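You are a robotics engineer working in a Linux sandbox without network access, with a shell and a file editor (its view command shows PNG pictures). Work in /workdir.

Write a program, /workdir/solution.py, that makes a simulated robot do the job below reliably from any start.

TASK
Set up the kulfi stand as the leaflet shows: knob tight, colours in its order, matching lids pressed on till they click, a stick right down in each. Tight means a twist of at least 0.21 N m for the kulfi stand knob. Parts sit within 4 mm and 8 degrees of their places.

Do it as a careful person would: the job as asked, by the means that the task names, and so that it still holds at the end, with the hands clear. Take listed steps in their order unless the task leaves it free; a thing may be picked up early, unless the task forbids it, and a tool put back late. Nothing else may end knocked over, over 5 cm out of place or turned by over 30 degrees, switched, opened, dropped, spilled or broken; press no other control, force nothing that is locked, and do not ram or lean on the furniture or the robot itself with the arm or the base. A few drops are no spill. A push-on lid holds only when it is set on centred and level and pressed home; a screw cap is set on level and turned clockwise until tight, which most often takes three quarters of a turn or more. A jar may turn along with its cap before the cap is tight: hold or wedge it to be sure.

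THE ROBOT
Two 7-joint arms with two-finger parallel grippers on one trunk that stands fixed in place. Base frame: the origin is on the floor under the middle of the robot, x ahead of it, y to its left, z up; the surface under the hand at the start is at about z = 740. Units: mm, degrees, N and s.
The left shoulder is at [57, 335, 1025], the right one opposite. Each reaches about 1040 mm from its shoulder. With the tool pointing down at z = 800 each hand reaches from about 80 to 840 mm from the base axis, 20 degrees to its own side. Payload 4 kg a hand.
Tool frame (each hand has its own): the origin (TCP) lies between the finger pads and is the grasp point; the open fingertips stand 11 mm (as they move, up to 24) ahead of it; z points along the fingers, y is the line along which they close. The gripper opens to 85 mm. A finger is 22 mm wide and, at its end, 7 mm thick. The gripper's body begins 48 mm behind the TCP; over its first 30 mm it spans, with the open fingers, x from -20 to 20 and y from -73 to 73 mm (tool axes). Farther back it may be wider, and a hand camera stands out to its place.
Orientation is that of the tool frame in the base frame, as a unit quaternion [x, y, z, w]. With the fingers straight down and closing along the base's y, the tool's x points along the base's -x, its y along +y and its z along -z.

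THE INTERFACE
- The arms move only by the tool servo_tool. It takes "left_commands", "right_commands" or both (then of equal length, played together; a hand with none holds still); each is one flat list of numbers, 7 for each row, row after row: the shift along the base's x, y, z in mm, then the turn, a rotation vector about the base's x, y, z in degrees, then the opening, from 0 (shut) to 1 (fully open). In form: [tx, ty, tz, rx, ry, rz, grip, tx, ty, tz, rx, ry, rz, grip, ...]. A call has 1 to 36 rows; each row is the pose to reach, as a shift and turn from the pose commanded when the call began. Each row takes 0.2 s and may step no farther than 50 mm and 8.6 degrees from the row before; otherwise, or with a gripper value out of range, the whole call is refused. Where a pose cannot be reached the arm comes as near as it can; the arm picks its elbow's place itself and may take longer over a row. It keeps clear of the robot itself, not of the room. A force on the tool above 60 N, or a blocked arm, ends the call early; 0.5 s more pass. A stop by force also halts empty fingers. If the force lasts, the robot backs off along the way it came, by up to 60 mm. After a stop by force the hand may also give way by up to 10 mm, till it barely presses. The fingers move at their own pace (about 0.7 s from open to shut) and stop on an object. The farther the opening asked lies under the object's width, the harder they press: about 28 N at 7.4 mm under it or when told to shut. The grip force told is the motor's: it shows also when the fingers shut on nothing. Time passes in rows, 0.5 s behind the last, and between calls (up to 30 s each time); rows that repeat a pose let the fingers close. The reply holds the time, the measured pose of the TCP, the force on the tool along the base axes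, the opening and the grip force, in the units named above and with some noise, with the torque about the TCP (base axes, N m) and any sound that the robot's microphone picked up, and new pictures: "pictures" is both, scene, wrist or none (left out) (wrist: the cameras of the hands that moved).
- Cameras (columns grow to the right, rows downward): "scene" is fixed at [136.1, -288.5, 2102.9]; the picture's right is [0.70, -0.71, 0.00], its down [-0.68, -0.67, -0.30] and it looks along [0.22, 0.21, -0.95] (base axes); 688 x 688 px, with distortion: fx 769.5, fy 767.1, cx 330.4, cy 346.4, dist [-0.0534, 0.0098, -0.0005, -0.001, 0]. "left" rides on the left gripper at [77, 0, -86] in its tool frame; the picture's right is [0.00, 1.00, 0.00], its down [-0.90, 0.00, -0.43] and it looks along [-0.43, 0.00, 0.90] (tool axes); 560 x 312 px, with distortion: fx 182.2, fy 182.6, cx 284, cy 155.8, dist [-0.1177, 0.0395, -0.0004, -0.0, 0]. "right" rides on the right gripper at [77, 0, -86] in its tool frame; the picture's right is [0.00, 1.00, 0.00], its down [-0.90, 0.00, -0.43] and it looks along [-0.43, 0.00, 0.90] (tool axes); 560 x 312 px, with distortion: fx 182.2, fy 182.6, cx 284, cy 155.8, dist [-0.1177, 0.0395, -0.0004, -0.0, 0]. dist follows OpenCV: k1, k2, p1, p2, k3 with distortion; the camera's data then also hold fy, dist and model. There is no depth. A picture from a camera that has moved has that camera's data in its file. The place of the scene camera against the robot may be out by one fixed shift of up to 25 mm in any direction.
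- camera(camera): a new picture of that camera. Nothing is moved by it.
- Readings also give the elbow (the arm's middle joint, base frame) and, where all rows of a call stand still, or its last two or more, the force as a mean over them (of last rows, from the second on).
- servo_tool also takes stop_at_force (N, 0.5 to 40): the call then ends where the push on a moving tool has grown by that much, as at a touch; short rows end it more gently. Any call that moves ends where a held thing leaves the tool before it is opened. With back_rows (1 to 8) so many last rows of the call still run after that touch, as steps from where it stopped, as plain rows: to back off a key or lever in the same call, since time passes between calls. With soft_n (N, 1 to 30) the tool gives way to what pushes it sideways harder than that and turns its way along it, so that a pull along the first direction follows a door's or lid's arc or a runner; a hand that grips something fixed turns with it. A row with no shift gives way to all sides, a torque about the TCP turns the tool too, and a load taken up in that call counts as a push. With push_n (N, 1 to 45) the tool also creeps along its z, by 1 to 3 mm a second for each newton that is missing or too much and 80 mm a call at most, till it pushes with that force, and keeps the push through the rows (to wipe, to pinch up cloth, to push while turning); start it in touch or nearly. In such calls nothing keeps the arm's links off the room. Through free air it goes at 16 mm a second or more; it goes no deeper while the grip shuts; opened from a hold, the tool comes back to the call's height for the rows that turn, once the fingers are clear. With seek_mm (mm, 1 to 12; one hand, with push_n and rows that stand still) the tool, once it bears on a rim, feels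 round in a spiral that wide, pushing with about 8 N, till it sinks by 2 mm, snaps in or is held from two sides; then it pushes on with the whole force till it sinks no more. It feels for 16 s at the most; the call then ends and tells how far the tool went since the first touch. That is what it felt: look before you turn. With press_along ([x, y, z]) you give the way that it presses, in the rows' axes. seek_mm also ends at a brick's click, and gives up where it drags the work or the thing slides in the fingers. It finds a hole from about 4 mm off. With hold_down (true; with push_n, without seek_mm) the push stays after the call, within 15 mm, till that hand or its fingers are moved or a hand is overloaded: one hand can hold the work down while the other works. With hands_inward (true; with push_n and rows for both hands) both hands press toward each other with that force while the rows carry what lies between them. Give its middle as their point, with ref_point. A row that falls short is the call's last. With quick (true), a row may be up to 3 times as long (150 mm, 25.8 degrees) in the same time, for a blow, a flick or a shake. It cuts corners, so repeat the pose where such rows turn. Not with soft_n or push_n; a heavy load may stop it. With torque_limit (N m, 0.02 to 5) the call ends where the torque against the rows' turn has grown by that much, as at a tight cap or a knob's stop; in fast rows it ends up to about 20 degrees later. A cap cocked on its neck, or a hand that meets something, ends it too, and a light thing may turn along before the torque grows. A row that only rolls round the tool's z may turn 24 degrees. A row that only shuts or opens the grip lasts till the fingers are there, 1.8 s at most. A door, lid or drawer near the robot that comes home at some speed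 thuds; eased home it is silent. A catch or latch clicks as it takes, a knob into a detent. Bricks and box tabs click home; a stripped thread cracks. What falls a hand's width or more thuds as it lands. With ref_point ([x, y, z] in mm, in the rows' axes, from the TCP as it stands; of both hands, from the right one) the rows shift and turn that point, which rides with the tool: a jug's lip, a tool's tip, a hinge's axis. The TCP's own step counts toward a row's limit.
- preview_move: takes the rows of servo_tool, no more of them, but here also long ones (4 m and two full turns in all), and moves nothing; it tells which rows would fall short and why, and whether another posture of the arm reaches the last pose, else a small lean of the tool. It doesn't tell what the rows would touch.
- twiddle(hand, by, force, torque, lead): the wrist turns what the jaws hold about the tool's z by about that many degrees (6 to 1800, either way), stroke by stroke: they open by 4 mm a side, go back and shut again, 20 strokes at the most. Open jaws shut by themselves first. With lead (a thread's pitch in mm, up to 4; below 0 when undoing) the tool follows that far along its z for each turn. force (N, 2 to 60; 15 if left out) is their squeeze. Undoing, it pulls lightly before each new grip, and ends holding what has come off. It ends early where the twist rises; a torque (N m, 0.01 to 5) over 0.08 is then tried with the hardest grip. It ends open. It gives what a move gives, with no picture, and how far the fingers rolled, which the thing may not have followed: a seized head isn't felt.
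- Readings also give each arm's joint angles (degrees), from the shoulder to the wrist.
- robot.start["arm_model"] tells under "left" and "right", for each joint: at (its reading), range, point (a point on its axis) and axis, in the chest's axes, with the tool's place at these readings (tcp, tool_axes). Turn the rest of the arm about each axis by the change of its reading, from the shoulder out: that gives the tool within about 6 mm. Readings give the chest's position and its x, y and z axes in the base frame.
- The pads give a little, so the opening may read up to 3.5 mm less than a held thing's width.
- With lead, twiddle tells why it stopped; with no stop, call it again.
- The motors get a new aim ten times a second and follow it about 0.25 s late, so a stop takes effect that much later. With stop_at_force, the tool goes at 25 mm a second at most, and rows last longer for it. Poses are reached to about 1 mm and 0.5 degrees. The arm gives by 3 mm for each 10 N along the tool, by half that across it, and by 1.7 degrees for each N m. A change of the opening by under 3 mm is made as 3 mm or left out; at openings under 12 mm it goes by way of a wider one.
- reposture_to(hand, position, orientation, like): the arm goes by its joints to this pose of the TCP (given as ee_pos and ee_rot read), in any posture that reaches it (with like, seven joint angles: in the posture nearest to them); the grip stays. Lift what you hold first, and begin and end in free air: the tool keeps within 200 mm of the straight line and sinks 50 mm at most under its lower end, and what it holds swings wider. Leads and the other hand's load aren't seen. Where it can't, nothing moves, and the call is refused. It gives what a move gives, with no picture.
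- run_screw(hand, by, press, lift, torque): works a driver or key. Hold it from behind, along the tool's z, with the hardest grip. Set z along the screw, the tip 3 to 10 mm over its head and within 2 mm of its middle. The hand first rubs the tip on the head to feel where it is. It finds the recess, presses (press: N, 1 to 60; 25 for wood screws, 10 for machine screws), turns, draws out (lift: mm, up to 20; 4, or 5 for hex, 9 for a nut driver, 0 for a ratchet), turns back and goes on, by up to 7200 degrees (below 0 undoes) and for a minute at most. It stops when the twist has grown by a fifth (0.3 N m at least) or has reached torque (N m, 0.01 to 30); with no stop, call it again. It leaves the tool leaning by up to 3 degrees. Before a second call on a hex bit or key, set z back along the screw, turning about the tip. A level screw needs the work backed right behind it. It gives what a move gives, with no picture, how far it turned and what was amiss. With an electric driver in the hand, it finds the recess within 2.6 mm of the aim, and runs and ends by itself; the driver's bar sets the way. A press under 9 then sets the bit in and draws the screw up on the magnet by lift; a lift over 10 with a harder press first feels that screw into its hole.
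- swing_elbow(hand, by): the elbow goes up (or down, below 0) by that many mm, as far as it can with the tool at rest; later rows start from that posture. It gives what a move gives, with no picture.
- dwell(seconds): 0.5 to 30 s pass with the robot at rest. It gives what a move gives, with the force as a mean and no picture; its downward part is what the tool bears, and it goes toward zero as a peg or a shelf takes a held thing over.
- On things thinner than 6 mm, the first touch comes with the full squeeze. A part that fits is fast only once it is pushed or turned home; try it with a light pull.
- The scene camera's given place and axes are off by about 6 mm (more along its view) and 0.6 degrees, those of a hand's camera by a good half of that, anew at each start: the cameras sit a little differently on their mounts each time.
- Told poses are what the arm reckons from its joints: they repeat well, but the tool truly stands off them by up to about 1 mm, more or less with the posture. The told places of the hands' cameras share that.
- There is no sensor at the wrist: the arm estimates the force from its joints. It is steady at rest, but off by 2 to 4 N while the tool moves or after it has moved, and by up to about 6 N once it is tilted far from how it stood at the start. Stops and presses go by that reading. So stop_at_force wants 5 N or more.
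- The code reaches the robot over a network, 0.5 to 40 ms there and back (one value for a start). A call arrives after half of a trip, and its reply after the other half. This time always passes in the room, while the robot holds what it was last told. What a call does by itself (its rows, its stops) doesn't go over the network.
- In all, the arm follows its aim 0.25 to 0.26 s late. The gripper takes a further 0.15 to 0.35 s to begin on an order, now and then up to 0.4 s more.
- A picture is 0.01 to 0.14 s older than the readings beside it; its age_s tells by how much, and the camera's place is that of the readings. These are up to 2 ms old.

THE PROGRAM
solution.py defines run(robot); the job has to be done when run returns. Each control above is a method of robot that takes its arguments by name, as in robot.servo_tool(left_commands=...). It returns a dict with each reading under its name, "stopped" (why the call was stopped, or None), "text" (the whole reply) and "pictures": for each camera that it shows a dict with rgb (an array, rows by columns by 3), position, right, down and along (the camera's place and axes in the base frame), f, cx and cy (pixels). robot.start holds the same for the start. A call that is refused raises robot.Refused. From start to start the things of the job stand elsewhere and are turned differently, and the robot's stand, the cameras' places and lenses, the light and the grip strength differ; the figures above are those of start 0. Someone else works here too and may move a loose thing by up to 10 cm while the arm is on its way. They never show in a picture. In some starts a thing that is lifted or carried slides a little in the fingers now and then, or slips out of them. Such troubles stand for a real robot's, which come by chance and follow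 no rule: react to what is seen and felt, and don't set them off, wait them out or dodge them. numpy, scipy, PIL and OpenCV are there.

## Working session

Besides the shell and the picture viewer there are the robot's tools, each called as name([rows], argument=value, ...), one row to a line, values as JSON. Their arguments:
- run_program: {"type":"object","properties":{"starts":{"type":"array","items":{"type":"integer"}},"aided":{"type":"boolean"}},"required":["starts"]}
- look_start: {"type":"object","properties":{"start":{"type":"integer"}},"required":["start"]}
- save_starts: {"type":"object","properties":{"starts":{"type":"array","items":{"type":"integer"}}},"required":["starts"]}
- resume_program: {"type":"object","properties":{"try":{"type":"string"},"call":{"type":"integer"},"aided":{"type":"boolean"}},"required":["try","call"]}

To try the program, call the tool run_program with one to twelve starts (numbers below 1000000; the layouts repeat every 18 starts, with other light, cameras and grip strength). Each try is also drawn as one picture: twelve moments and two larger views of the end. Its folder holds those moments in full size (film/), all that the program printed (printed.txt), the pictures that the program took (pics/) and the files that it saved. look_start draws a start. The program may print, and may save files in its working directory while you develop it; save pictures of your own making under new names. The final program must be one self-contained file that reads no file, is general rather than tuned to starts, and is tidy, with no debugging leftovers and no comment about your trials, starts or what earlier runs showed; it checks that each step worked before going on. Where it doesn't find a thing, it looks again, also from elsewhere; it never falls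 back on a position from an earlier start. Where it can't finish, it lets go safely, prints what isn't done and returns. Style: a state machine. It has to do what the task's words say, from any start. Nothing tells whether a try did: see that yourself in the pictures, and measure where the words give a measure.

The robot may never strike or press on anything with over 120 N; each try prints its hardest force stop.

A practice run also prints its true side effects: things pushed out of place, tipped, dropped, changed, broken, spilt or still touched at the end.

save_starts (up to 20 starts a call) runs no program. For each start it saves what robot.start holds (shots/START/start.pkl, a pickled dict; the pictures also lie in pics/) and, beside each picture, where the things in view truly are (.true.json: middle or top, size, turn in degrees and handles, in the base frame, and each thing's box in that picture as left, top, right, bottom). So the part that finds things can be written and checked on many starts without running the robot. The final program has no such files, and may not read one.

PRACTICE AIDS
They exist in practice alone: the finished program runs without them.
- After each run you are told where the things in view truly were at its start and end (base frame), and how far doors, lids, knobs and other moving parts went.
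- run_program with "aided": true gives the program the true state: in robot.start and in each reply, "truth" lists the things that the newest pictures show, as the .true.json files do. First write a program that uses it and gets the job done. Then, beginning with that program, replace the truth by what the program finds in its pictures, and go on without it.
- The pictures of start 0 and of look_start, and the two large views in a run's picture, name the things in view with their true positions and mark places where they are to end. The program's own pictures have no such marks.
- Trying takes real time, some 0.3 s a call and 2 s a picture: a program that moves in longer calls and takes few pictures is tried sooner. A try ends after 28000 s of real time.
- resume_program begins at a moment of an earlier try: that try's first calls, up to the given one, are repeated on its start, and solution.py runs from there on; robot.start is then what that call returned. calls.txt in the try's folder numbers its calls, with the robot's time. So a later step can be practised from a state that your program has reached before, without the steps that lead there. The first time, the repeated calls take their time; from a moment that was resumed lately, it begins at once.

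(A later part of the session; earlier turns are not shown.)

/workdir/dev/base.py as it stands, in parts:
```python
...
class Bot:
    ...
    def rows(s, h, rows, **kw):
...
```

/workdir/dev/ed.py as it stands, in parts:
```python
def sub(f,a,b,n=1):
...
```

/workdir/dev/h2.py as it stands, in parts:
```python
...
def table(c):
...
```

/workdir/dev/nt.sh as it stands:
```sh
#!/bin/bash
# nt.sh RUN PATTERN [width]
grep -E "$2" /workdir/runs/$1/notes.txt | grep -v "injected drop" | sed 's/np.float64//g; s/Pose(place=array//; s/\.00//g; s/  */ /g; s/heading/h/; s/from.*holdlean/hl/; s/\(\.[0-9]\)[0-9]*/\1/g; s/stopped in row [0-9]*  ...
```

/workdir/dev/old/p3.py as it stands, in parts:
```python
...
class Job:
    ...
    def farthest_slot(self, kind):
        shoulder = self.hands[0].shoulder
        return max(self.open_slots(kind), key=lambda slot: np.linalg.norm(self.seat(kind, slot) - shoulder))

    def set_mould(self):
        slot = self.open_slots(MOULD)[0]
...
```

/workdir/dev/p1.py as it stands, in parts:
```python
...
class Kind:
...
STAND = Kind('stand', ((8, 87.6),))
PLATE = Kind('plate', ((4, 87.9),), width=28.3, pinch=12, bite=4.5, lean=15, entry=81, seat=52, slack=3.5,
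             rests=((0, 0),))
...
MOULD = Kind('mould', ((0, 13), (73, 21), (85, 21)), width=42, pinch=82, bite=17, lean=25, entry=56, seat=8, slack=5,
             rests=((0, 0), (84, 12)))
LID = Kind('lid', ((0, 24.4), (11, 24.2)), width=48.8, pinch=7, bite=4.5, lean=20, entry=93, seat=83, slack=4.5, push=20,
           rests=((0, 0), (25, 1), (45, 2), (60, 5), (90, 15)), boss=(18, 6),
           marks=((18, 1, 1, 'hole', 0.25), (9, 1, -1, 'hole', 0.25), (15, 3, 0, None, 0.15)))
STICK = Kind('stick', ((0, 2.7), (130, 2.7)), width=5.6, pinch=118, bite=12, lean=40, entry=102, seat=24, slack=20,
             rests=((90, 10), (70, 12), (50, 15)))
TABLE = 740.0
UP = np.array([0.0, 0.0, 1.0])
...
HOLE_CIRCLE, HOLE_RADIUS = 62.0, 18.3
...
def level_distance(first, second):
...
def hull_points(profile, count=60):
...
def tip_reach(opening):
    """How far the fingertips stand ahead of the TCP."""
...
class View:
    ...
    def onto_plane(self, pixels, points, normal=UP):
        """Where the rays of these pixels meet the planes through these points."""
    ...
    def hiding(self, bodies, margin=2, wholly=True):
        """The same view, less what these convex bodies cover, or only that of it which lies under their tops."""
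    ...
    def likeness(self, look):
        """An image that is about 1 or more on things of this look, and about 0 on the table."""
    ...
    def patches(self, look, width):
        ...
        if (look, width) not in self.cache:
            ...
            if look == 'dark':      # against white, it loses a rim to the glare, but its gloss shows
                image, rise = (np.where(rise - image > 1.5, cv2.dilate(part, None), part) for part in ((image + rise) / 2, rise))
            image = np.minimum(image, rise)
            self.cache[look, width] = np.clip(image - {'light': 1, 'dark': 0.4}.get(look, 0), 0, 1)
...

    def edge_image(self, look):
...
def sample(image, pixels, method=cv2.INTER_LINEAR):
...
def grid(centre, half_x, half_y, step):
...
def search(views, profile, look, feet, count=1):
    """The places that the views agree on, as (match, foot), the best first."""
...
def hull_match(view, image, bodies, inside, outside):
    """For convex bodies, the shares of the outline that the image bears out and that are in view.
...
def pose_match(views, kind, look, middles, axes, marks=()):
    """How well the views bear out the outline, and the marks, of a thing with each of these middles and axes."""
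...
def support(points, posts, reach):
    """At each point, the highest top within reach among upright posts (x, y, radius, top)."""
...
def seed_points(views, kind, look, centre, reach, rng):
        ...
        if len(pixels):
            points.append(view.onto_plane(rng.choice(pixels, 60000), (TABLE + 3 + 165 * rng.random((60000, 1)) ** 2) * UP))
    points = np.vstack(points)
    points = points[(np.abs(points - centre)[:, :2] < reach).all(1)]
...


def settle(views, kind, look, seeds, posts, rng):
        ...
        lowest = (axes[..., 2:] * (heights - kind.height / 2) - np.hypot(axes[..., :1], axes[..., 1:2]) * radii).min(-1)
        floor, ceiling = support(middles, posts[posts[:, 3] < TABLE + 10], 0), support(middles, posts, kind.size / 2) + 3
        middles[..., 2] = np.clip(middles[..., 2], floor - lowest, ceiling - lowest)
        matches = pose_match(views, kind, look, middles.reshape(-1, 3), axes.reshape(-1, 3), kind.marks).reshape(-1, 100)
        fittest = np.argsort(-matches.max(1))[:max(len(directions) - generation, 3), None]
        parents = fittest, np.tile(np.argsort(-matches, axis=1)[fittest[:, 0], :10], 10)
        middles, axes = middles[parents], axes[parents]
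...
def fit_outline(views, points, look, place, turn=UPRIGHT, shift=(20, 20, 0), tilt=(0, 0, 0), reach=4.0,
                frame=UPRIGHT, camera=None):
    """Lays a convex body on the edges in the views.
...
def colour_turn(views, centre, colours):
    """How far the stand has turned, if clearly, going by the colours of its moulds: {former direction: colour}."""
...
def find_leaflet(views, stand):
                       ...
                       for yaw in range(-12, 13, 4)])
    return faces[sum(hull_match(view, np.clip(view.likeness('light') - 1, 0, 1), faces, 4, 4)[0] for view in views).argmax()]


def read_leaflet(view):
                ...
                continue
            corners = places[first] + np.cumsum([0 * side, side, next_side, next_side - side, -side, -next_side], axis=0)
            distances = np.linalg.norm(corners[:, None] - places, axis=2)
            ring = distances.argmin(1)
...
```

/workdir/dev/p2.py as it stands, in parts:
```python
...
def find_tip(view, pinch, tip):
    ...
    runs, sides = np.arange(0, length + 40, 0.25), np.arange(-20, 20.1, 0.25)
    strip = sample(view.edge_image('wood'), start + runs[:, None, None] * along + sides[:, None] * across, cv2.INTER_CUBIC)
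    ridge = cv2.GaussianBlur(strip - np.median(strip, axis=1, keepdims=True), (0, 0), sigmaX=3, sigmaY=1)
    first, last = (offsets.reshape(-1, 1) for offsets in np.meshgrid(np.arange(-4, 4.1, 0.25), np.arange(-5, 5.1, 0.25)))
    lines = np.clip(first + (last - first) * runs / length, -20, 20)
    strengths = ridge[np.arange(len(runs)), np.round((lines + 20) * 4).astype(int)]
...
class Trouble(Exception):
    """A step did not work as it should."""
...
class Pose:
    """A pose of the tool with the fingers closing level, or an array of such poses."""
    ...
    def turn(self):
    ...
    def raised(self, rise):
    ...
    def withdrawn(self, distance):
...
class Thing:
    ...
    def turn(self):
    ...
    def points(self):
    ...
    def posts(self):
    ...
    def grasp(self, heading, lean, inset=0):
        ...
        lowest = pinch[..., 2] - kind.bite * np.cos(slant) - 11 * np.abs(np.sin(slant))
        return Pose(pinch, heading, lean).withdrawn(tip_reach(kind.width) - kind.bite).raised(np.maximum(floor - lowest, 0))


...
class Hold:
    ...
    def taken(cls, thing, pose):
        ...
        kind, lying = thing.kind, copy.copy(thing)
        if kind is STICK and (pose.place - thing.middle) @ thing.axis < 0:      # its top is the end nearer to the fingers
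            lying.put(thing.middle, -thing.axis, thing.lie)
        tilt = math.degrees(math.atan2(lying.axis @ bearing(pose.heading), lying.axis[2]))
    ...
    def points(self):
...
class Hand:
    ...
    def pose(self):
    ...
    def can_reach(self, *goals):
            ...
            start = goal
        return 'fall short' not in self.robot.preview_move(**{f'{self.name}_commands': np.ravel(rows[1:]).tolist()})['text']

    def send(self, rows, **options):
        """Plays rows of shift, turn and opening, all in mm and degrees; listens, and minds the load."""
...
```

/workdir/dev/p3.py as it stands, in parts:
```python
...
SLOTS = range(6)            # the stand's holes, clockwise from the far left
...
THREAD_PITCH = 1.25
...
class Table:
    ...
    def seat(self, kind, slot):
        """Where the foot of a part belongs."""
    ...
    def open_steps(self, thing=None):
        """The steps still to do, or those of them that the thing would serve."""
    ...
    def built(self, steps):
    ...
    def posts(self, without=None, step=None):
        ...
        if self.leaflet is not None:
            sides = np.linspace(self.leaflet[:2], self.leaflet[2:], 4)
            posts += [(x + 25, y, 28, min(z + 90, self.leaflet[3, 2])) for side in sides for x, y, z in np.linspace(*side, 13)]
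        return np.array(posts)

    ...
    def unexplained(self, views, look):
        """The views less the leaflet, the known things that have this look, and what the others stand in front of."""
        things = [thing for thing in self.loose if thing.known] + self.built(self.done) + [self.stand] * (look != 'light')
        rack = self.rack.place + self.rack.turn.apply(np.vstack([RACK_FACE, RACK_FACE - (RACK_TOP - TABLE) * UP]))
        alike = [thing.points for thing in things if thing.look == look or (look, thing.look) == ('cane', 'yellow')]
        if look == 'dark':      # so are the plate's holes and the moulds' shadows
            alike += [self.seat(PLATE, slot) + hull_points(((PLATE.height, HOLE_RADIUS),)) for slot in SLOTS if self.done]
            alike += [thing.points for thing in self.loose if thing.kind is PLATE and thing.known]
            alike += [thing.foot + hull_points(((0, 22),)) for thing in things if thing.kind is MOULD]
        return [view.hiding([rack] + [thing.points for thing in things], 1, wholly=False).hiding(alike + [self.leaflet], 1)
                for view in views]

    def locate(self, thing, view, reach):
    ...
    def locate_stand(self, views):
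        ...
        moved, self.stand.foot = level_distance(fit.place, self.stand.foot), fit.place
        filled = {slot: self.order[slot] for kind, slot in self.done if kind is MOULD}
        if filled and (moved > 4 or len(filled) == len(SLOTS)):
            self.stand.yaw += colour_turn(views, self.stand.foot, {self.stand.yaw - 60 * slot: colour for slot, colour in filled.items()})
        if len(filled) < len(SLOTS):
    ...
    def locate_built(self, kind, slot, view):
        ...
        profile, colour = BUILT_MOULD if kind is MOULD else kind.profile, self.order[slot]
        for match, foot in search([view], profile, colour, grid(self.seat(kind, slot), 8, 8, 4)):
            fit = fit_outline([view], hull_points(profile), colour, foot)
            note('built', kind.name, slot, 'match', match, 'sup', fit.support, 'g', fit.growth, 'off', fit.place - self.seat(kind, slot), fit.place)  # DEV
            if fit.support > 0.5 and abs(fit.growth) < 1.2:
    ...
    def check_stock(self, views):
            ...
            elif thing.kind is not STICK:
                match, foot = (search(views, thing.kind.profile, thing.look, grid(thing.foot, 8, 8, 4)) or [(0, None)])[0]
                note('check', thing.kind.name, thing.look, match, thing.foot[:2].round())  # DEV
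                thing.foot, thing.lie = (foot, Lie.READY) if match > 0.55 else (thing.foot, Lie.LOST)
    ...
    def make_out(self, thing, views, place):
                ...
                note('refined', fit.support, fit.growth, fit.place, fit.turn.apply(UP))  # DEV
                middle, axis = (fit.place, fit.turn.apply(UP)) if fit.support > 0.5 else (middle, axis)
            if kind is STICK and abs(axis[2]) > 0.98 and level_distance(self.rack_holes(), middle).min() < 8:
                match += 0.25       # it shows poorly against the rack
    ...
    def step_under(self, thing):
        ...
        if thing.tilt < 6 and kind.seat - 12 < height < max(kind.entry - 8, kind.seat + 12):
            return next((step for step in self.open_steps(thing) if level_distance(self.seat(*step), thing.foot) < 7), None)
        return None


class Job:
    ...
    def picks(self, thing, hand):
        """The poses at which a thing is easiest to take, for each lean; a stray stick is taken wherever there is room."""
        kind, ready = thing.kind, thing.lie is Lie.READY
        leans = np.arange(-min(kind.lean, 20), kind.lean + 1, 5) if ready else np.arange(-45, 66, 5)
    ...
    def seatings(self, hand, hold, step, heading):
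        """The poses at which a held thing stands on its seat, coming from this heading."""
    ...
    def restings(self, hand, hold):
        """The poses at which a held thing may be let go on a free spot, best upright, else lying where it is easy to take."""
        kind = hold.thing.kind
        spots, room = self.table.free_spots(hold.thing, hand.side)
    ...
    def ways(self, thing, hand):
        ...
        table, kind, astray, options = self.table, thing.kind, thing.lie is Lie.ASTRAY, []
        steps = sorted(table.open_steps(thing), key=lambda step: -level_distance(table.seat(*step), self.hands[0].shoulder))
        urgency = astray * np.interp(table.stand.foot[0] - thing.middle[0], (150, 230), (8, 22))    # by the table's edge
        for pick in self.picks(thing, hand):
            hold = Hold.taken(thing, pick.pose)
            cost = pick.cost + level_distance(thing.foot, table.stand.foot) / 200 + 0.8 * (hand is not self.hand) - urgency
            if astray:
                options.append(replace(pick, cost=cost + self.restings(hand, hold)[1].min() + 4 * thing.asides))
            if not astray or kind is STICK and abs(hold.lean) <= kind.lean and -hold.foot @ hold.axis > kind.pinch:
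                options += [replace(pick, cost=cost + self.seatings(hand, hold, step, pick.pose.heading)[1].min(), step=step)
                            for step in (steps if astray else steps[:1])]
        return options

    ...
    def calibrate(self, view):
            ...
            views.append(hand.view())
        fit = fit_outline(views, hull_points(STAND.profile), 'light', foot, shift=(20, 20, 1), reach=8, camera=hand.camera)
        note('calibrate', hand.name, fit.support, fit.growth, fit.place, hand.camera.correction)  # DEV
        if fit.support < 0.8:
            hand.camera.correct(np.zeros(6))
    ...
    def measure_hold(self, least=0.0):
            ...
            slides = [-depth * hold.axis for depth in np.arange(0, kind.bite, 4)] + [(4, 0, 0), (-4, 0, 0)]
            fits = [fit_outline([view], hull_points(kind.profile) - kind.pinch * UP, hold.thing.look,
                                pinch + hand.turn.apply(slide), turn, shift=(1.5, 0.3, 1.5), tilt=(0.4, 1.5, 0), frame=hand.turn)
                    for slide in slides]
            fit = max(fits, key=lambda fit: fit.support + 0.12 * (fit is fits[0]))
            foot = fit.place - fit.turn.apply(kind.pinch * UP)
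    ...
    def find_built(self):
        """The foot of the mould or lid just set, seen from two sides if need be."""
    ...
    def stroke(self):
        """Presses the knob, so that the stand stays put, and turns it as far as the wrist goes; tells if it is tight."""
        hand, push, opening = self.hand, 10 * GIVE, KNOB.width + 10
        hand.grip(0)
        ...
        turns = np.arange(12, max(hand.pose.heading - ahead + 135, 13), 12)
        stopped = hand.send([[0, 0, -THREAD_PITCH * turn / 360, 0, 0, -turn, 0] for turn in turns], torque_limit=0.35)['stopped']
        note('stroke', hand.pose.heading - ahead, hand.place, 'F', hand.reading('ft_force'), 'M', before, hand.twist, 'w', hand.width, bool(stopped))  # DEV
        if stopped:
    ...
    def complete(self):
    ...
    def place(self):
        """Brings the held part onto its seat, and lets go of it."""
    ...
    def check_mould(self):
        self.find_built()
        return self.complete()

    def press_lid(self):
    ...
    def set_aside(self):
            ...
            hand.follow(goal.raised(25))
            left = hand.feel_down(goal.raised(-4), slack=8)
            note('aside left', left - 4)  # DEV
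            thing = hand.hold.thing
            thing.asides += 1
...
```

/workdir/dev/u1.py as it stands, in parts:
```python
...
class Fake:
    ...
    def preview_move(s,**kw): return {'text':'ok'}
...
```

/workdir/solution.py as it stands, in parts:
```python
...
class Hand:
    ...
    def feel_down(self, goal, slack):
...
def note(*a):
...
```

```bash
cd /workdir/dev; ./nt.sh 030_start69 "PRINT|FOUND|INJECT|plan |set down|built|seek" 150 | awk '$1>700' | head -40; echo; ./nt.sh 030_start70 "PRINT|FOUND|INJECT|plan |set down|built|seek" 150 | awk '$1>420' | head -40
```

```text
 701.2 #402 FOUND mould pink ASTRAY match 0.6 middle [565.7 21.9 793.3] yaw -98.3 tilt 15.7 TRUE [564.0, 12.0, 790.0] tilt 0 d [ 1.7 10. 3.3]
 708.5 #405 plan mould pink ASTRAY to ASIDE cost -7.2 left lean 0 h -100 hl 15.7
 787.0 #444 FOUND mould pink READY match 0.8 middle [629.0 287.9 782.5 ] yaw 0 tilt 0 TRUE [628.0, 286.0, 782.0] tilt 0 d [1. 1.9 0.5]
 798.7 #447 plan mould yellow READY to 5 cost 1.2 left lean 0 h -40 hl 0
 822.3 #462 set down mould left 3.7 err [-0.1 0.0] F [-1.3 -0.4 1.4] True
 824.8 #465 built mould 5 match 0.2 sup 0.1 g -0.2 off [-10.9 -9.8 0. ] [507.2 33.1 748. ]
 827.9 #467 built mould 5 match 0.2 sup 0.3 g 0.0 off [-15.4 -1.7 0. ] [502.6 41.2 748. ]
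 827.9 #467 PRINT CHECK_MOULD: the mould is not in its place
 868.8 #493 FOUND mould yellow ASTRAY match 0.6 middle [493.5 25.1 791.7] yaw 84.1 tilt 25.9 TRUE [504.0, 43.0, 792.0] tilt 16 d [-10.4 -17.8 -0.2]
 879.1 #497 plan mould yellow ASTRAY to ASIDE cost -7.5 left lean 15 h -90 hl -10.7
 957.8 #535 FOUND mould yellow READY match 0.7 middle [453.1 193.1 782.5 ] yaw 0 tilt 0 TRUE [453.0, 192.0, 782.0] tilt 0 d [0.2 1.2 0.5]
 966.3 #539 plan mould yellow READY to 5 cost 1.2 left lean 5 h -20 hl 5
 990.0 #554 set down mould left 3.1 err [0.8 0.2] F [-1.6 0.7 1.6] True
 992.5 #557 built mould 5 match 0.4 sup 0.7 g 0.2 off [17.0 1.2 0. ] [518.6 43.4 748. ]
 992.5 #558 plan mould green READY to 1 cost 1.4 left lean 10 h -30 hl 10
1014.0 #572 set down mould left -0.0 err [ 0.5 -0.0] F [-0.9 -1.9 1.8] True
1016.5 #575 built mould 1 match 0.9 sup 0.9 g 0.0 off [-0.2 0.8 0. ] [563.1 -49.3 748. ]
1016.5 #576 plan mould pink READY to 0 cost 1.9 left lean 0 h -20 hl 0
1033.0 #586 INJECT drop mould row 4 [564.7 11.5 941. ]
1108.2 #637 FOUND mould pink ASTRAY match 0.5 middle [565.2 23.1 792.0] yaw -91.9 tilt 16.6 TRUE [564.0, 12.0, 790.0] tilt 0 d [ 1.2 11.2 2.1]
1116.2 #641 plan mould pink ASTRAY to ASIDE cost -5.7 right lean 0 h 100 hl -16.3
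1198.0 #678 FOUND mould pink ASTRAY match 0.8 middle [ 516.2 -463.3 757.9] yaw -19.0 tilt 84.4 TRUE [516.0, -463.0, 758.0] tilt 84 d [ 0.3 -0.3 -0.1]
1205.2 #681 plan mould pink ASTRAY to ASIDE cost 2.1 right lean -25 h -20 hl 59.4
1274.0 #718 FOUND mould pink READY match 0.8 middle [ 592.2 -159.3 782.5 ] yaw 0 tilt 0 TRUE [592.0, -159.0, 782.0] tilt 0 d [ 0.2 -0.3 0.5]
1281.7 #721 plan mould pink READY to 0 cost 1.9 right lean 0 h 20 hl 0
1305.3 #735 set down mould left 0.0 err [-0.2 0.1] F [-3.1 0.8 0.4] True
1307.8 #738 built mould 0 match 1 sup 0.9 g 0.0 off [-0.0 0.3 0. ] [561.6 13.0 748. ]
1313.6 #741 plan mould pink READY to 3 cost 2.5 left lean 0 h 0 hl 0
1328.7 #749 INJECT drop mould row 14 [393.2 -51.3 938.8]
1378.7 #778 FOUND mould pink ASTRAY match 0.8 middle [ 414.8 -104.8 758.4] yaw -68.0 tilt 85.3 TRUE [415.0, -105.0, 758.0] tilt 84 d [-0.1 0.2 0.4]
1387.9 #781 plan mould pink ASTRAY to ASIDE cost 0.4 right lean -35 h -60 hl 50.2

 441.0 #273 FOUND mould green READY match 0.5 middle [ 462.9 -461.9 782.5 ] yaw 0 tilt 0 TRUE [463.0, -461.0, 782.0] tilt 0 d [-0.1 -1. 0.5]
 462.9 #283 FOUND mould yellow ASTRAY match 0.8 middle [ 621.0 -115.7 757.9 ] yaw -134.7 tilt 84.3 TRUE [621.0, -116.0, 758.0] tilt 84 d [ 0. 0.2 -0.1
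 470.8 #286 plan mould green READY to 4 cost 2.4 right lean 0 h -20 hl 0
 498.1 #300 set down mould left -0.0 err [ 0.4 -0.1] F [-1. -0.3 -1.5] True
 500.6 #303 built mould 4 match 0.6 sup 0.7 g -0.1 off [-0.0 -0.5 0. ] [493.5 27.8 748. ]
 510.7 #306 plan mould pink READY to 0 cost 3.2 left lean 0 h -20 hl 0
 525.8 #316 INJECT drop mould row 2 [601.4 6.7 939.3]
 563.0 #342 FOUND mould pink ASTRAY match 0.8 middle [601.0 7.3 792.1 ] yaw 66.1 tilt 19.5 TRUE [600.0, 7.0, 793.0] tilt 21 d [ 1. 0.4 -0.9]
 589.9 #354 FOUND mould yellow ASTRAY match 0.8 middle [ 621.1 -115.6 757.7 ] yaw -134.8 tilt 84 TRUE [621.0, -116.0, 758.0] tilt 84 d [ 0.1 0.4 -0.3]
 616.9 #359 plan mould pink ASTRAY to ASIDE cost -4.8 left lean 10 h -70 hl -4.3
 680.9 #397 FOUND mould pink READY match 0.8 middle [477.1 204.7 782.5 ] yaw 0 tilt 0 TRUE [477.0, 205.0, 782.0] tilt 0 d [ 0.1 -0.3 0.5]
 712.9 #410 FOUND mould yellow ASTRAY match 0.8 middle [ 621.1 -116.0 757.8] yaw -134.8 tilt 84.2 TRUE [621.0, -116.0, 758.0] tilt 84 d [ 0.1 -0. -0.1
 719.2 #413 plan mould pink READY to 0 cost 2.6 right lean 10 h 50 hl 10
 748.0 #427 set down mould left -0.2 err [-0.3 0.6] F [-0.9 -0.2 -0.6] True
 750.4 #430 built mould 0 match 0.8 sup 0.8 g 0.0 off [0.3 0.1 0. ] [600.2 6.1 748. ]
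 761.9 #434 plan mould pink READY to 3 cost 3.3 left lean 0 h 0 hl 0
 777.3 #444 INJECT drop mould row 2 [484.8 -32.6 939.9]
 816.7 #471 FOUND mould pink ASTRAY match 0.7 middle [492.6 -21.4 814.7] yaw 47.4 tilt 32.4 TRUE [493.0, -22.0, 815.0] tilt 33 d [-0.3 0.5 -0.3]
 840.4 #482 FOUND mould yellow ASTRAY match 0.8 middle [ 621.2 -115.9 757.8] yaw -134.8 tilt 84.2 TRUE [621.0, -116.0, 758.0] tilt 84 d [ 0.3 0. -0.2]
 847.9 #485 plan mould pink ASTRAY to ASIDE cost 2.1 right lean 0 h 30 hl 31.2
 934.8 #522 FOUND mould pink READY match 0.8 middle [ 469.8 -466.0 782.5 ] yaw 0 tilt 0 TRUE [470.0, -466.0, 782.0] tilt 0 d [-0.1 -0.1 0.5]
 955.8 #532 FOUND mould yellow ASTRAY match 0.8 middle [ 621.1 -115.9 757.8] yaw -134.8 tilt 84.3 TRUE [621.0, -116.0, 758.0] tilt 84 d [ 0.2 0. -0.1]
 963.4 #535 plan mould pink READY to 3 cost 2.6 right lean 0 h -20 hl 0
 990.0 #549 set down mould left -0.1 err [-1.3 0. ] F [-2.2 -1. 0. ] True
 992.5 #552 built mould 3 match 0.6 sup 0.8 g 0.0 off [-2.5 -0.7 0. ] [482.7 -30.8 748. ]
 992.5 #553 plan mould yellow ASTRAY to ASIDE cost 5.0 right lean 10 h 30 hl -74.1
1062.0 #588 FOUND mould yellow ASTRAY match 0.7 middle [ 462.8 -452.1 758.6] yaw 3.1 tilt 85.6 TRUE [463.0, -452.0, 758.0] tilt 84 d [-0.2 -0.1 0.6]
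1068.9 #591 plan mould yellow ASTRAY to ASIDE cost 6.1 right lean -40 h -10 hl 45.5
1136.3 #627 FOUND mould yellow READY match 0.7 middle [ 452.8 -457.5 782.5 ] yaw 0 tilt 0 TRUE [453.0, -458.0, 782.0] tilt 0 d [-0.2 0.4 0.5]
1141.2 #630 plan mould yellow READY to 2 cost 2.6 right lean 0 h -20 hl 0
1155.7 #640 INJECT drop mould row 0 [520.3 -70.8 939.4]
1200.7 #667 FOUND mould yellow ASTRAY match 0.8 middle [ 460.0 -120.6 757.9] yaw -126.4 tilt 84.3 TRUE [460.0, -121.0, 758.0] tilt 84 d [ 0.1 0.3 -0.1
1215.0 #672 plan mould yellow ASTRAY to ASIDE cost 15.3 left lean 10 h 60 hl -74.3
1283.4 #709 FOUND mould yellow READY match 0.7 middle [513.3 256.9 782.5 ] yaw 0 tilt 0 TRUE [513.0, 257.0, 782.0] tilt 0 d [ 0.3 -0.1 0.5]
1291.5 #712 plan mould yellow READY to 2 cost 1.7 left lean 0 h -10 hl 0
1313.0 #726 set down mould left 0.2 err [-0.1 -0.4] F [-1.4 0.4 -1. ] True
1315.5 #729 built mould 2 match 0.9 sup 0.8 g 0.0 off [-0.0 -0.2 0. ] [531.0 -72.0 748. ]
1320.6 #731 PRINT the kulfi stand is set up
```

```bash
cd /workdir/dev; python - <<'E'
import glob,re,numpy as np
offs=[]
for f in sorted(glob.glob('../runs/02[0-9]_*/notes.txt')+glob.glob('../runs/030_*/notes.txt')):
    st=None
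    for l in open(f):
        m=re.search(r'STATE (\w+)',l)
        if m: st=m.group(1)
        m=re.search(r'built mould (\d) match (\S+) sup (\S+) g (\S+) off \[(.*?)\]',l)
        if m and st=='CHECK_MOULD':
            o=np.array(m.group(5).split(),float)
            if float(m.group(3))>0.5: offs.append((round(float(np.hypot(*o[:2])),1),f.split('/')[2],l.split()[0],m.group(2),m.group(3)))
print(len(offs)); print(sorted(offs)[-16:])
E
awk 'length>120 && !/# DEV$/ {print FILENAME":"FNR": "length}' p1.py p2.py p3.py
```

```text
282
[(1.9, '027_start60', '418.6', '0.98', '0.90'), (1.9, '029_start64', '288.0', '0.94', '0.93'), (2.0, '020_start19', '479.8', '0.93', '1.00'), (2.0, '020_start19', '537.0', '0.88', '0.81'), (2.0, '026_start52', '252.7', '0.97', '0.90'), (2.1, '020_start19', '507.8', '0.90', '0.90'), (2.1, '026_start52', '299.2', '0.80', '0.77'), (2.2, '021_start18', '351.6', '0.85', '0.85'), (2.3, '022_start32', '157.0', '0.97', '0.94'), (2.4, '026_start51', '377.2', '0.70', '0.62'), (2.5, '021_start23', '370.8', '0.94', '1.00'), (2.7, '030_start70', '992.5', '0.66', '0.85'), (4.2, '021_start26', '323.1', '0.89', '0.94'), (4.7, '020_start19', '451.2', '0.98', '0.79'), (4.8, '027_start59', '586.8', '0.95', '0.94'), (17.1, '030_start69', '992.5', '0.43', '0.76')]
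p1.py:64: 121
p1.py:252: 129
p1.py:370: 123
p1.py:397: 121
p1.py:399: 121
p1.py:607: 125
p1.py:631: 121
p2.py:19: 123
p2.py:21: 121
p2.py:178: 124
p2.py:193: 122
p2.py:301: 124
p3.py:105: 127
p3.py:125: 122
p3.py:129: 122
p3.py:132: 123
p3.py:198: 138
p3.py:233: 122
p3.py:297: 124
p3.py:399: 122
p3.py:418: 126
p3.py:444: 124
p3.py:445: 121
p3.py:448: 123
p3.py:452: 125
p3.py:492: 123
p3.py:614: 129
p3.py:725: 121
p3.py:734: 129
```

```bash
cd /workdir/dev; mkdir -p old/v25; cp p1.py p2.py p3.py old/v25/; cat ed.py; cat > tidy1.py <<'E'
from ed import *
sub('p3.py','''        self.find_built()
        return self.complete()
''','''        if level_distance(self.find_built(), self.table.seat(*self.step)) > 8:
            raise Trouble('the mould leans in its hole')
        return self.complete()
''')
sub('p3.py','''                middle, axis = (fit.place, fit.turn.apply(UP)) if fit.support > 0.5 else (middle, axis)
''','''                if fit.support > 0.5:
                    match, middle, axis = match + (fit.support - 0.5) / 5, fit.place, fit.turn.apply(UP)
''')
# p1
sub('p1.py','''LID = Kind('lid', ((0, 24.4), (11, 24.2)), width=48.8, pinch=7, bite=4.5, lean=20, entry=93, seat=83, slack=4.5, push=20,
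           rests=((0, 0), (25, 1), (45, 2), (60, 5), (90, 15)), boss=(18, 6),
''','''LID = Kind('lid', ((0, 24.4), (11, 24.2)), width=48.8, pinch=7, bite=4.5, lean=20, entry=93, seat=83, slack=4.5,
           push=20, rests=((0, 0), (25, 1), (45, 2), (60, 5), (90, 15)), boss=(18, 6),
''')
sub('p1.py','''                image, rise = (np.where(rise - image > 1.5, cv2.dilate(part, None), part) for part in ((image + rise) / 2, rise))
''','''                glaring = rise - image > 1.5
                image, rise = (np.where(glaring, cv2.dilate(part, None), part) for part in ((image + rise) / 2, rise))
''')
sub('p1.py','''            points.append(view.onto_plane(rng.choice(pixels, 60000), (TABLE + 3 + 165 * rng.random((60000, 1)) ** 2) * UP))
''','''            chosen, heights = rng.choice(pixels, 60000), TABLE + 3 + 165 * rng.random((60000, 1)) ** 2
            points.append(view.onto_plane(chosen, heights * UP))
''')
sub('p1.py','''        floor, ceiling = support(middles, posts[posts[:, 3] < TABLE + 10], 0), support(middles, posts, kind.size / 2) + 3
''','''        floor = support(middles, posts[posts[:, 3] < TABLE + 10], 0)
        ceiling = support(middles, posts, kind.size / 2) + 3
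''')
sub('p1.py','''        matches = pose_match(views, kind, look, middles.reshape(-1, 3), axes.reshape(-1, 3), kind.marks).reshape(-1, 100)
''','''        matches = pose_match(views, kind, look, middles.reshape(-1, 3), axes.reshape(-1, 3), kind.marks)
        matches = matches.reshape(-1, 100)
''')
sub('p1.py','''    return faces[sum(hull_match(view, np.clip(view.likeness('light') - 1, 0, 1), faces, 4, 4)[0] for view in views).argmax()]
''','''    matches = sum(hull_match(view, np.clip(view.likeness('light') - 1, 0, 1), faces, 4, 4)[0] for view in views)
    return faces[matches.argmax()]
''')
sub('p1.py','''            corners = places[first] + np.cumsum([0 * side, side, next_side, next_side - side, -side, -next_side], axis=0)
''','''            sides = [0 * side, side, next_side, next_side - side, -side, -next_side]
            corners = places[first] + np.cumsum(sides, axis=0)
''')
# p2
sub('p2.py','''    strip = sample(view.edge_image('wood'), start + runs[:, None, None] * along + sides[:, None] * across, cv2.INTER_CUBIC)
''','''    pixels = start + runs[:, None, None] * along + sides[:, None] * across
    strip = sample(view.edge_image('wood'), pixels, cv2.INTER_CUBIC)
''')
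sub('p2.py','''    first, last = (offsets.reshape(-1, 1) for offsets in np.meshgrid(np.arange(-4, 4.1, 0.25), np.arange(-5, 5.1, 0.25)))
''','''    first, last = np.reshape(np.meshgrid(np.arange(-4, 4.1, 0.25), np.arange(-5, 5.1, 0.25)), (2, -1, 1))
''')
sub('p2.py','''        return Pose(pinch, heading, lean).withdrawn(tip_reach(kind.width) - kind.bite).raised(np.maximum(floor - lowest, 0))
''','''        pose = Pose(pinch, heading, lean).withdrawn(tip_reach(kind.width) - kind.bite)
        return pose.raised(np.maximum(floor - lowest, 0))
''')
sub('p2.py','''        if kind is STICK and (pose.place - thing.middle) @ thing.axis < 0:      # its top is the end nearer to the fingers
''','''        if kind is STICK and (pose.place - thing.middle) @ thing.axis < 0:      # its top is the end by the fingers
''')
sub('p2.py','''        return 'fall short' not in self.robot.preview_move(**{f'{self.name}_commands': np.ravel(rows[1:]).tolist()})['text']
''','''        preview = self.robot.preview_move(**{f'{self.name}_commands': np.ravel(rows[1:]).tolist()})
        return 'fall short' not in preview['text']
''')
# p3
sub('p3.py','''            sides = np.linspace(self.leaflet[:2], self.leaflet[2:], 4)
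            posts += [(x + 25, y, 28, min(z + 90, self.leaflet[3, 2])) for side in sides for x, y, z in np.linspace(*side, 13)]
''','''            rows, top = np.linspace(self.leaflet[:2], self.leaflet[2:], 4), self.leaflet[3, 2]
            posts += [(x + 25, y, 28, min(z + 90, top)) for ends in rows for x, y, z in np.linspace(*ends, 13)]
''')
sub('p3.py','''        things = [thing for thing in self.loose if thing.known] + self.built(self.done) + [self.stand] * (look != 'light')
''','''        things = [thing for thing in self.loose if thing.known] + self.built(self.done)
        things += [self.stand] * (look != 'light')
''')
sub('p3.py','''            alike += [self.seat(PLATE, slot) + hull_points(((PLATE.height, HOLE_RADIUS),)) for slot in SLOTS if self.done]
''','''            hole = hull_points(((PLATE.height, HOLE_RADIUS),))
            alike += [self.seat(PLATE, slot) + hole for slot in SLOTS if self.done]
''')
sub('p3.py','''        return [view.hiding([rack] + [thing.points for thing in things], 1, wholly=False).hiding(alike + [self.leaflet], 1)
                for view in views]
''','''        bodies = [rack] + [thing.points for thing in things]
        return [view.hiding(bodies, 1, wholly=False).hiding(alike + [self.leaflet], 1) for view in views]
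''')
sub('p3.py','''        filled = {slot: self.order[slot] for kind, slot in self.done if kind is MOULD}
''','''        filled = {self.stand.yaw - 60 * slot: self.order[slot] for kind, slot in self.done if kind is MOULD}
''')
sub('p3.py','''colour_turn(views, self.stand.foot, {self.stand.yaw - 60 * slot: colour for slot, colour in filled.items()})''','''colour_turn(views, self.stand.foot, filled)''')
sub('p3.py','''                match, foot = (search(views, thing.kind.profile, thing.look, grid(thing.foot, 8, 8, 4)) or [(0, None)])[0]
''','''                found = search(views, thing.kind.profile, thing.look, grid(thing.foot, 8, 8, 4))
                match, foot = found[0] if found else (0, None)
''')
sub('p3.py','''            return next((step for step in self.open_steps(thing) if level_distance(self.seat(*step), thing.foot) < 7), None)
        return None
''','''            for step in self.open_steps(thing):
                if level_distance(self.seat(*step), thing.foot) < 7:
                    return step
        return None
''')
sub('p3.py','''        """The poses at which a thing is easiest to take, for each lean; a stray stick is taken wherever there is room."""
''','''        """The poses at which a thing is easiest to take, for each lean; a stray stick wherever there is room."""
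''')
sub('p3.py','''        """The poses at which a held thing may be let go on a free spot, best upright, else lying where it is easy to take."""
''','''        """The poses at which a held thing may be let go on a free spot: best upright, else easy to take again."""
''')
sub('p3.py','''        steps = sorted(table.open_steps(thing), key=lambda step: -level_distance(table.seat(*step), self.hands[0].shoulder))
        urgency = astray * np.interp(table.stand.foot[0] - thing.middle[0], (150, 230), (8, 22))    # by the table's edge
''','''        shoulder = self.hands[0].shoulder
        steps = sorted(table.open_steps(thing), key=lambda step: -level_distance(table.seat(*step), shoulder))
        urgency = astray * np.interp(table.stand.foot[0] - thing.middle[0], (150, 230), (8, 22))    # most by the edge
''')
sub('p3.py','''            cost = pick.cost + level_distance(thing.foot, table.stand.foot) / 200 + 0.8 * (hand is not self.hand) - urgency
''','''            cost = pick.cost + detour - urgency
''')
sub('p3.py','''        for pick in self.picks(thing, hand):
''','''        detour = level_distance(thing.foot, table.stand.foot) / 200 + 0.8 * (hand is not self.hand)
        for pick in self.picks(thing, hand):
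''')
sub('p3.py','''                options += [replace(pick, cost=cost + self.seatings(hand, hold, step, pick.pose.heading)[1].min(), step=step)
                            for step in (steps if astray else steps[:1])]
''','''                for step in steps if astray else steps[:1]:
                    seating = self.seatings(hand, hold, step, pick.pose.heading)[1].min()
                    options.append(replace(pick, cost=cost + seating, step=step))
''')
sub('p3.py','''        fit = fit_outline(views, hull_points(STAND.profile), 'light', foot, shift=(20, 20, 1), reach=8, camera=hand.camera)
''','''        fit = fit_outline(views, hull_points(STAND.profile), 'light', foot, shift=(20, 20, 1), reach=8,
                          camera=hand.camera)
''')
sub('p3.py','''            fits = [fit_outline([view], hull_points(kind.profile) - kind.pinch * UP, hold.thing.look,
                                pinch + hand.turn.apply(slide), turn, shift=(1.5, 0.3, 1.5), tilt=(0.4, 1.5, 0), frame=hand.turn)
                    for slide in slides]
''','''            body = hull_points(kind.profile) - kind.pinch * UP
            fits = [fit_outline([view], body, hold.thing.look, pinch + hand.turn.apply(slide), turn,
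                                shift=(1.5, 0.3, 1.5), tilt=(0.4, 1.5, 0), frame=hand.turn) for slide in slides]
''')
sub('p3.py','''        """Presses the knob, so that the stand stays put, and turns it as far as the wrist goes; tells if it is tight."""
''','''        """Turns the knob as far as the wrist goes, pressing so that the stand stays put; tells whether it is tight."""
''')
sub('p3.py','''        stopped = hand.send([[0, 0, -THREAD_PITCH * turn / 360, 0, 0, -turn, 0] for turn in turns], torque_limit=0.35)['stopped']
''','''        rows = [[0, 0, -THREAD_PITCH * turn / 360, 0, 0, -turn, 0] for turn in turns]
        stopped = hand.send(rows, torque_limit=0.35)['stopped']
''')
E
python tidy1.py; awk 'length>120 && !/# DEV$/ {print FILENAME":"FNR": "length}' p1.py p2.py p3.py; python build.py final; cd ..; grep -n "DEV\|note(\|spoil\|snapshot\|resume\|open(\|pickle" solution.py; python -c "
import ast,sys,re
src=open('solution.py').read(); t=ast.parse(src)
names=[n.name for n in ast.walk(t) if isinstance(n,(ast.FunctionDef,ast.ClassDef))]+[x.id for n in t.body if isinstance(n,ast.Assign) for tg in n.targets for x in ast.walk(tg) if isinstance(x,ast.Name)]
for n in names:
    if len(re.findall(r'\b'+n+r'\b',src))<2: print('unused',n)
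for f in ast.walk(t):
    if isinstance(f,ast.FunctionDef):
        st={x.id for x in ast.walk(f) if isinstance(x,ast.Name) and isinstance(x.ctx,ast.Store)}|{a.arg for a in f.args.args}
        ld={x.id for x in ast.walk(f) if isinstance(x,ast.Name) and isinstance(x.ctx,ast.Load)}
        u=st-ld-{'_','self','cls'}
        if u: print(f.name,u)
import solution
"
```

```text
def sub(f,a,b,n=1):
    s=open(f).read(); assert s.count(a)>=1,(f,a); assert n!=1 or s.count(a)==1,(f,a,s.count(a)); open(f,'w').write(s.replace(a,b))
def between(f,a,b,new):
    s=open(f).read(); i=s.index(a); j=s.index(b,i); open(f,'w').write(s[:i]+new+s[j:])
1958 lines
unused __getitem__
locate_built {'match'}
set_aside {'left'}
```

```bash
cd /workdir/dev; cat > tidy2.py <<'E'
from ed import *
sub('p3.py','''        for match, foot in search([view], profile, colour, grid(self.seat(kind, slot), 8, 8, 4)):
''','''        for _, foot in search([view], profile, colour, grid(self.seat(kind, slot), 8, 8, 4)):
''')
sub('p3.py','''note('built', kind.name, slot, 'match', match, 'sup',''','''note('built', kind.name, slot, 'match', _, 'sup',''')
sub('p3.py','''            left = hand.feel_down(goal.raised(-4), slack=8)
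            note('aside left', left - 4)  # DEV
''','''            hand.feel_down(goal.raised(-4), slack=8)
            note('aside left', hand.place[2] - goal.place[2])  # DEV
''')
E
python tidy2.py; python build.py final; cd ..; python -c "import solution"; md5sum solution.py; cp solution.py dev/old/final_a.py
```

```text
1958 lines
9b9864b9643daca926f08d6625b96f11  solution.py
```

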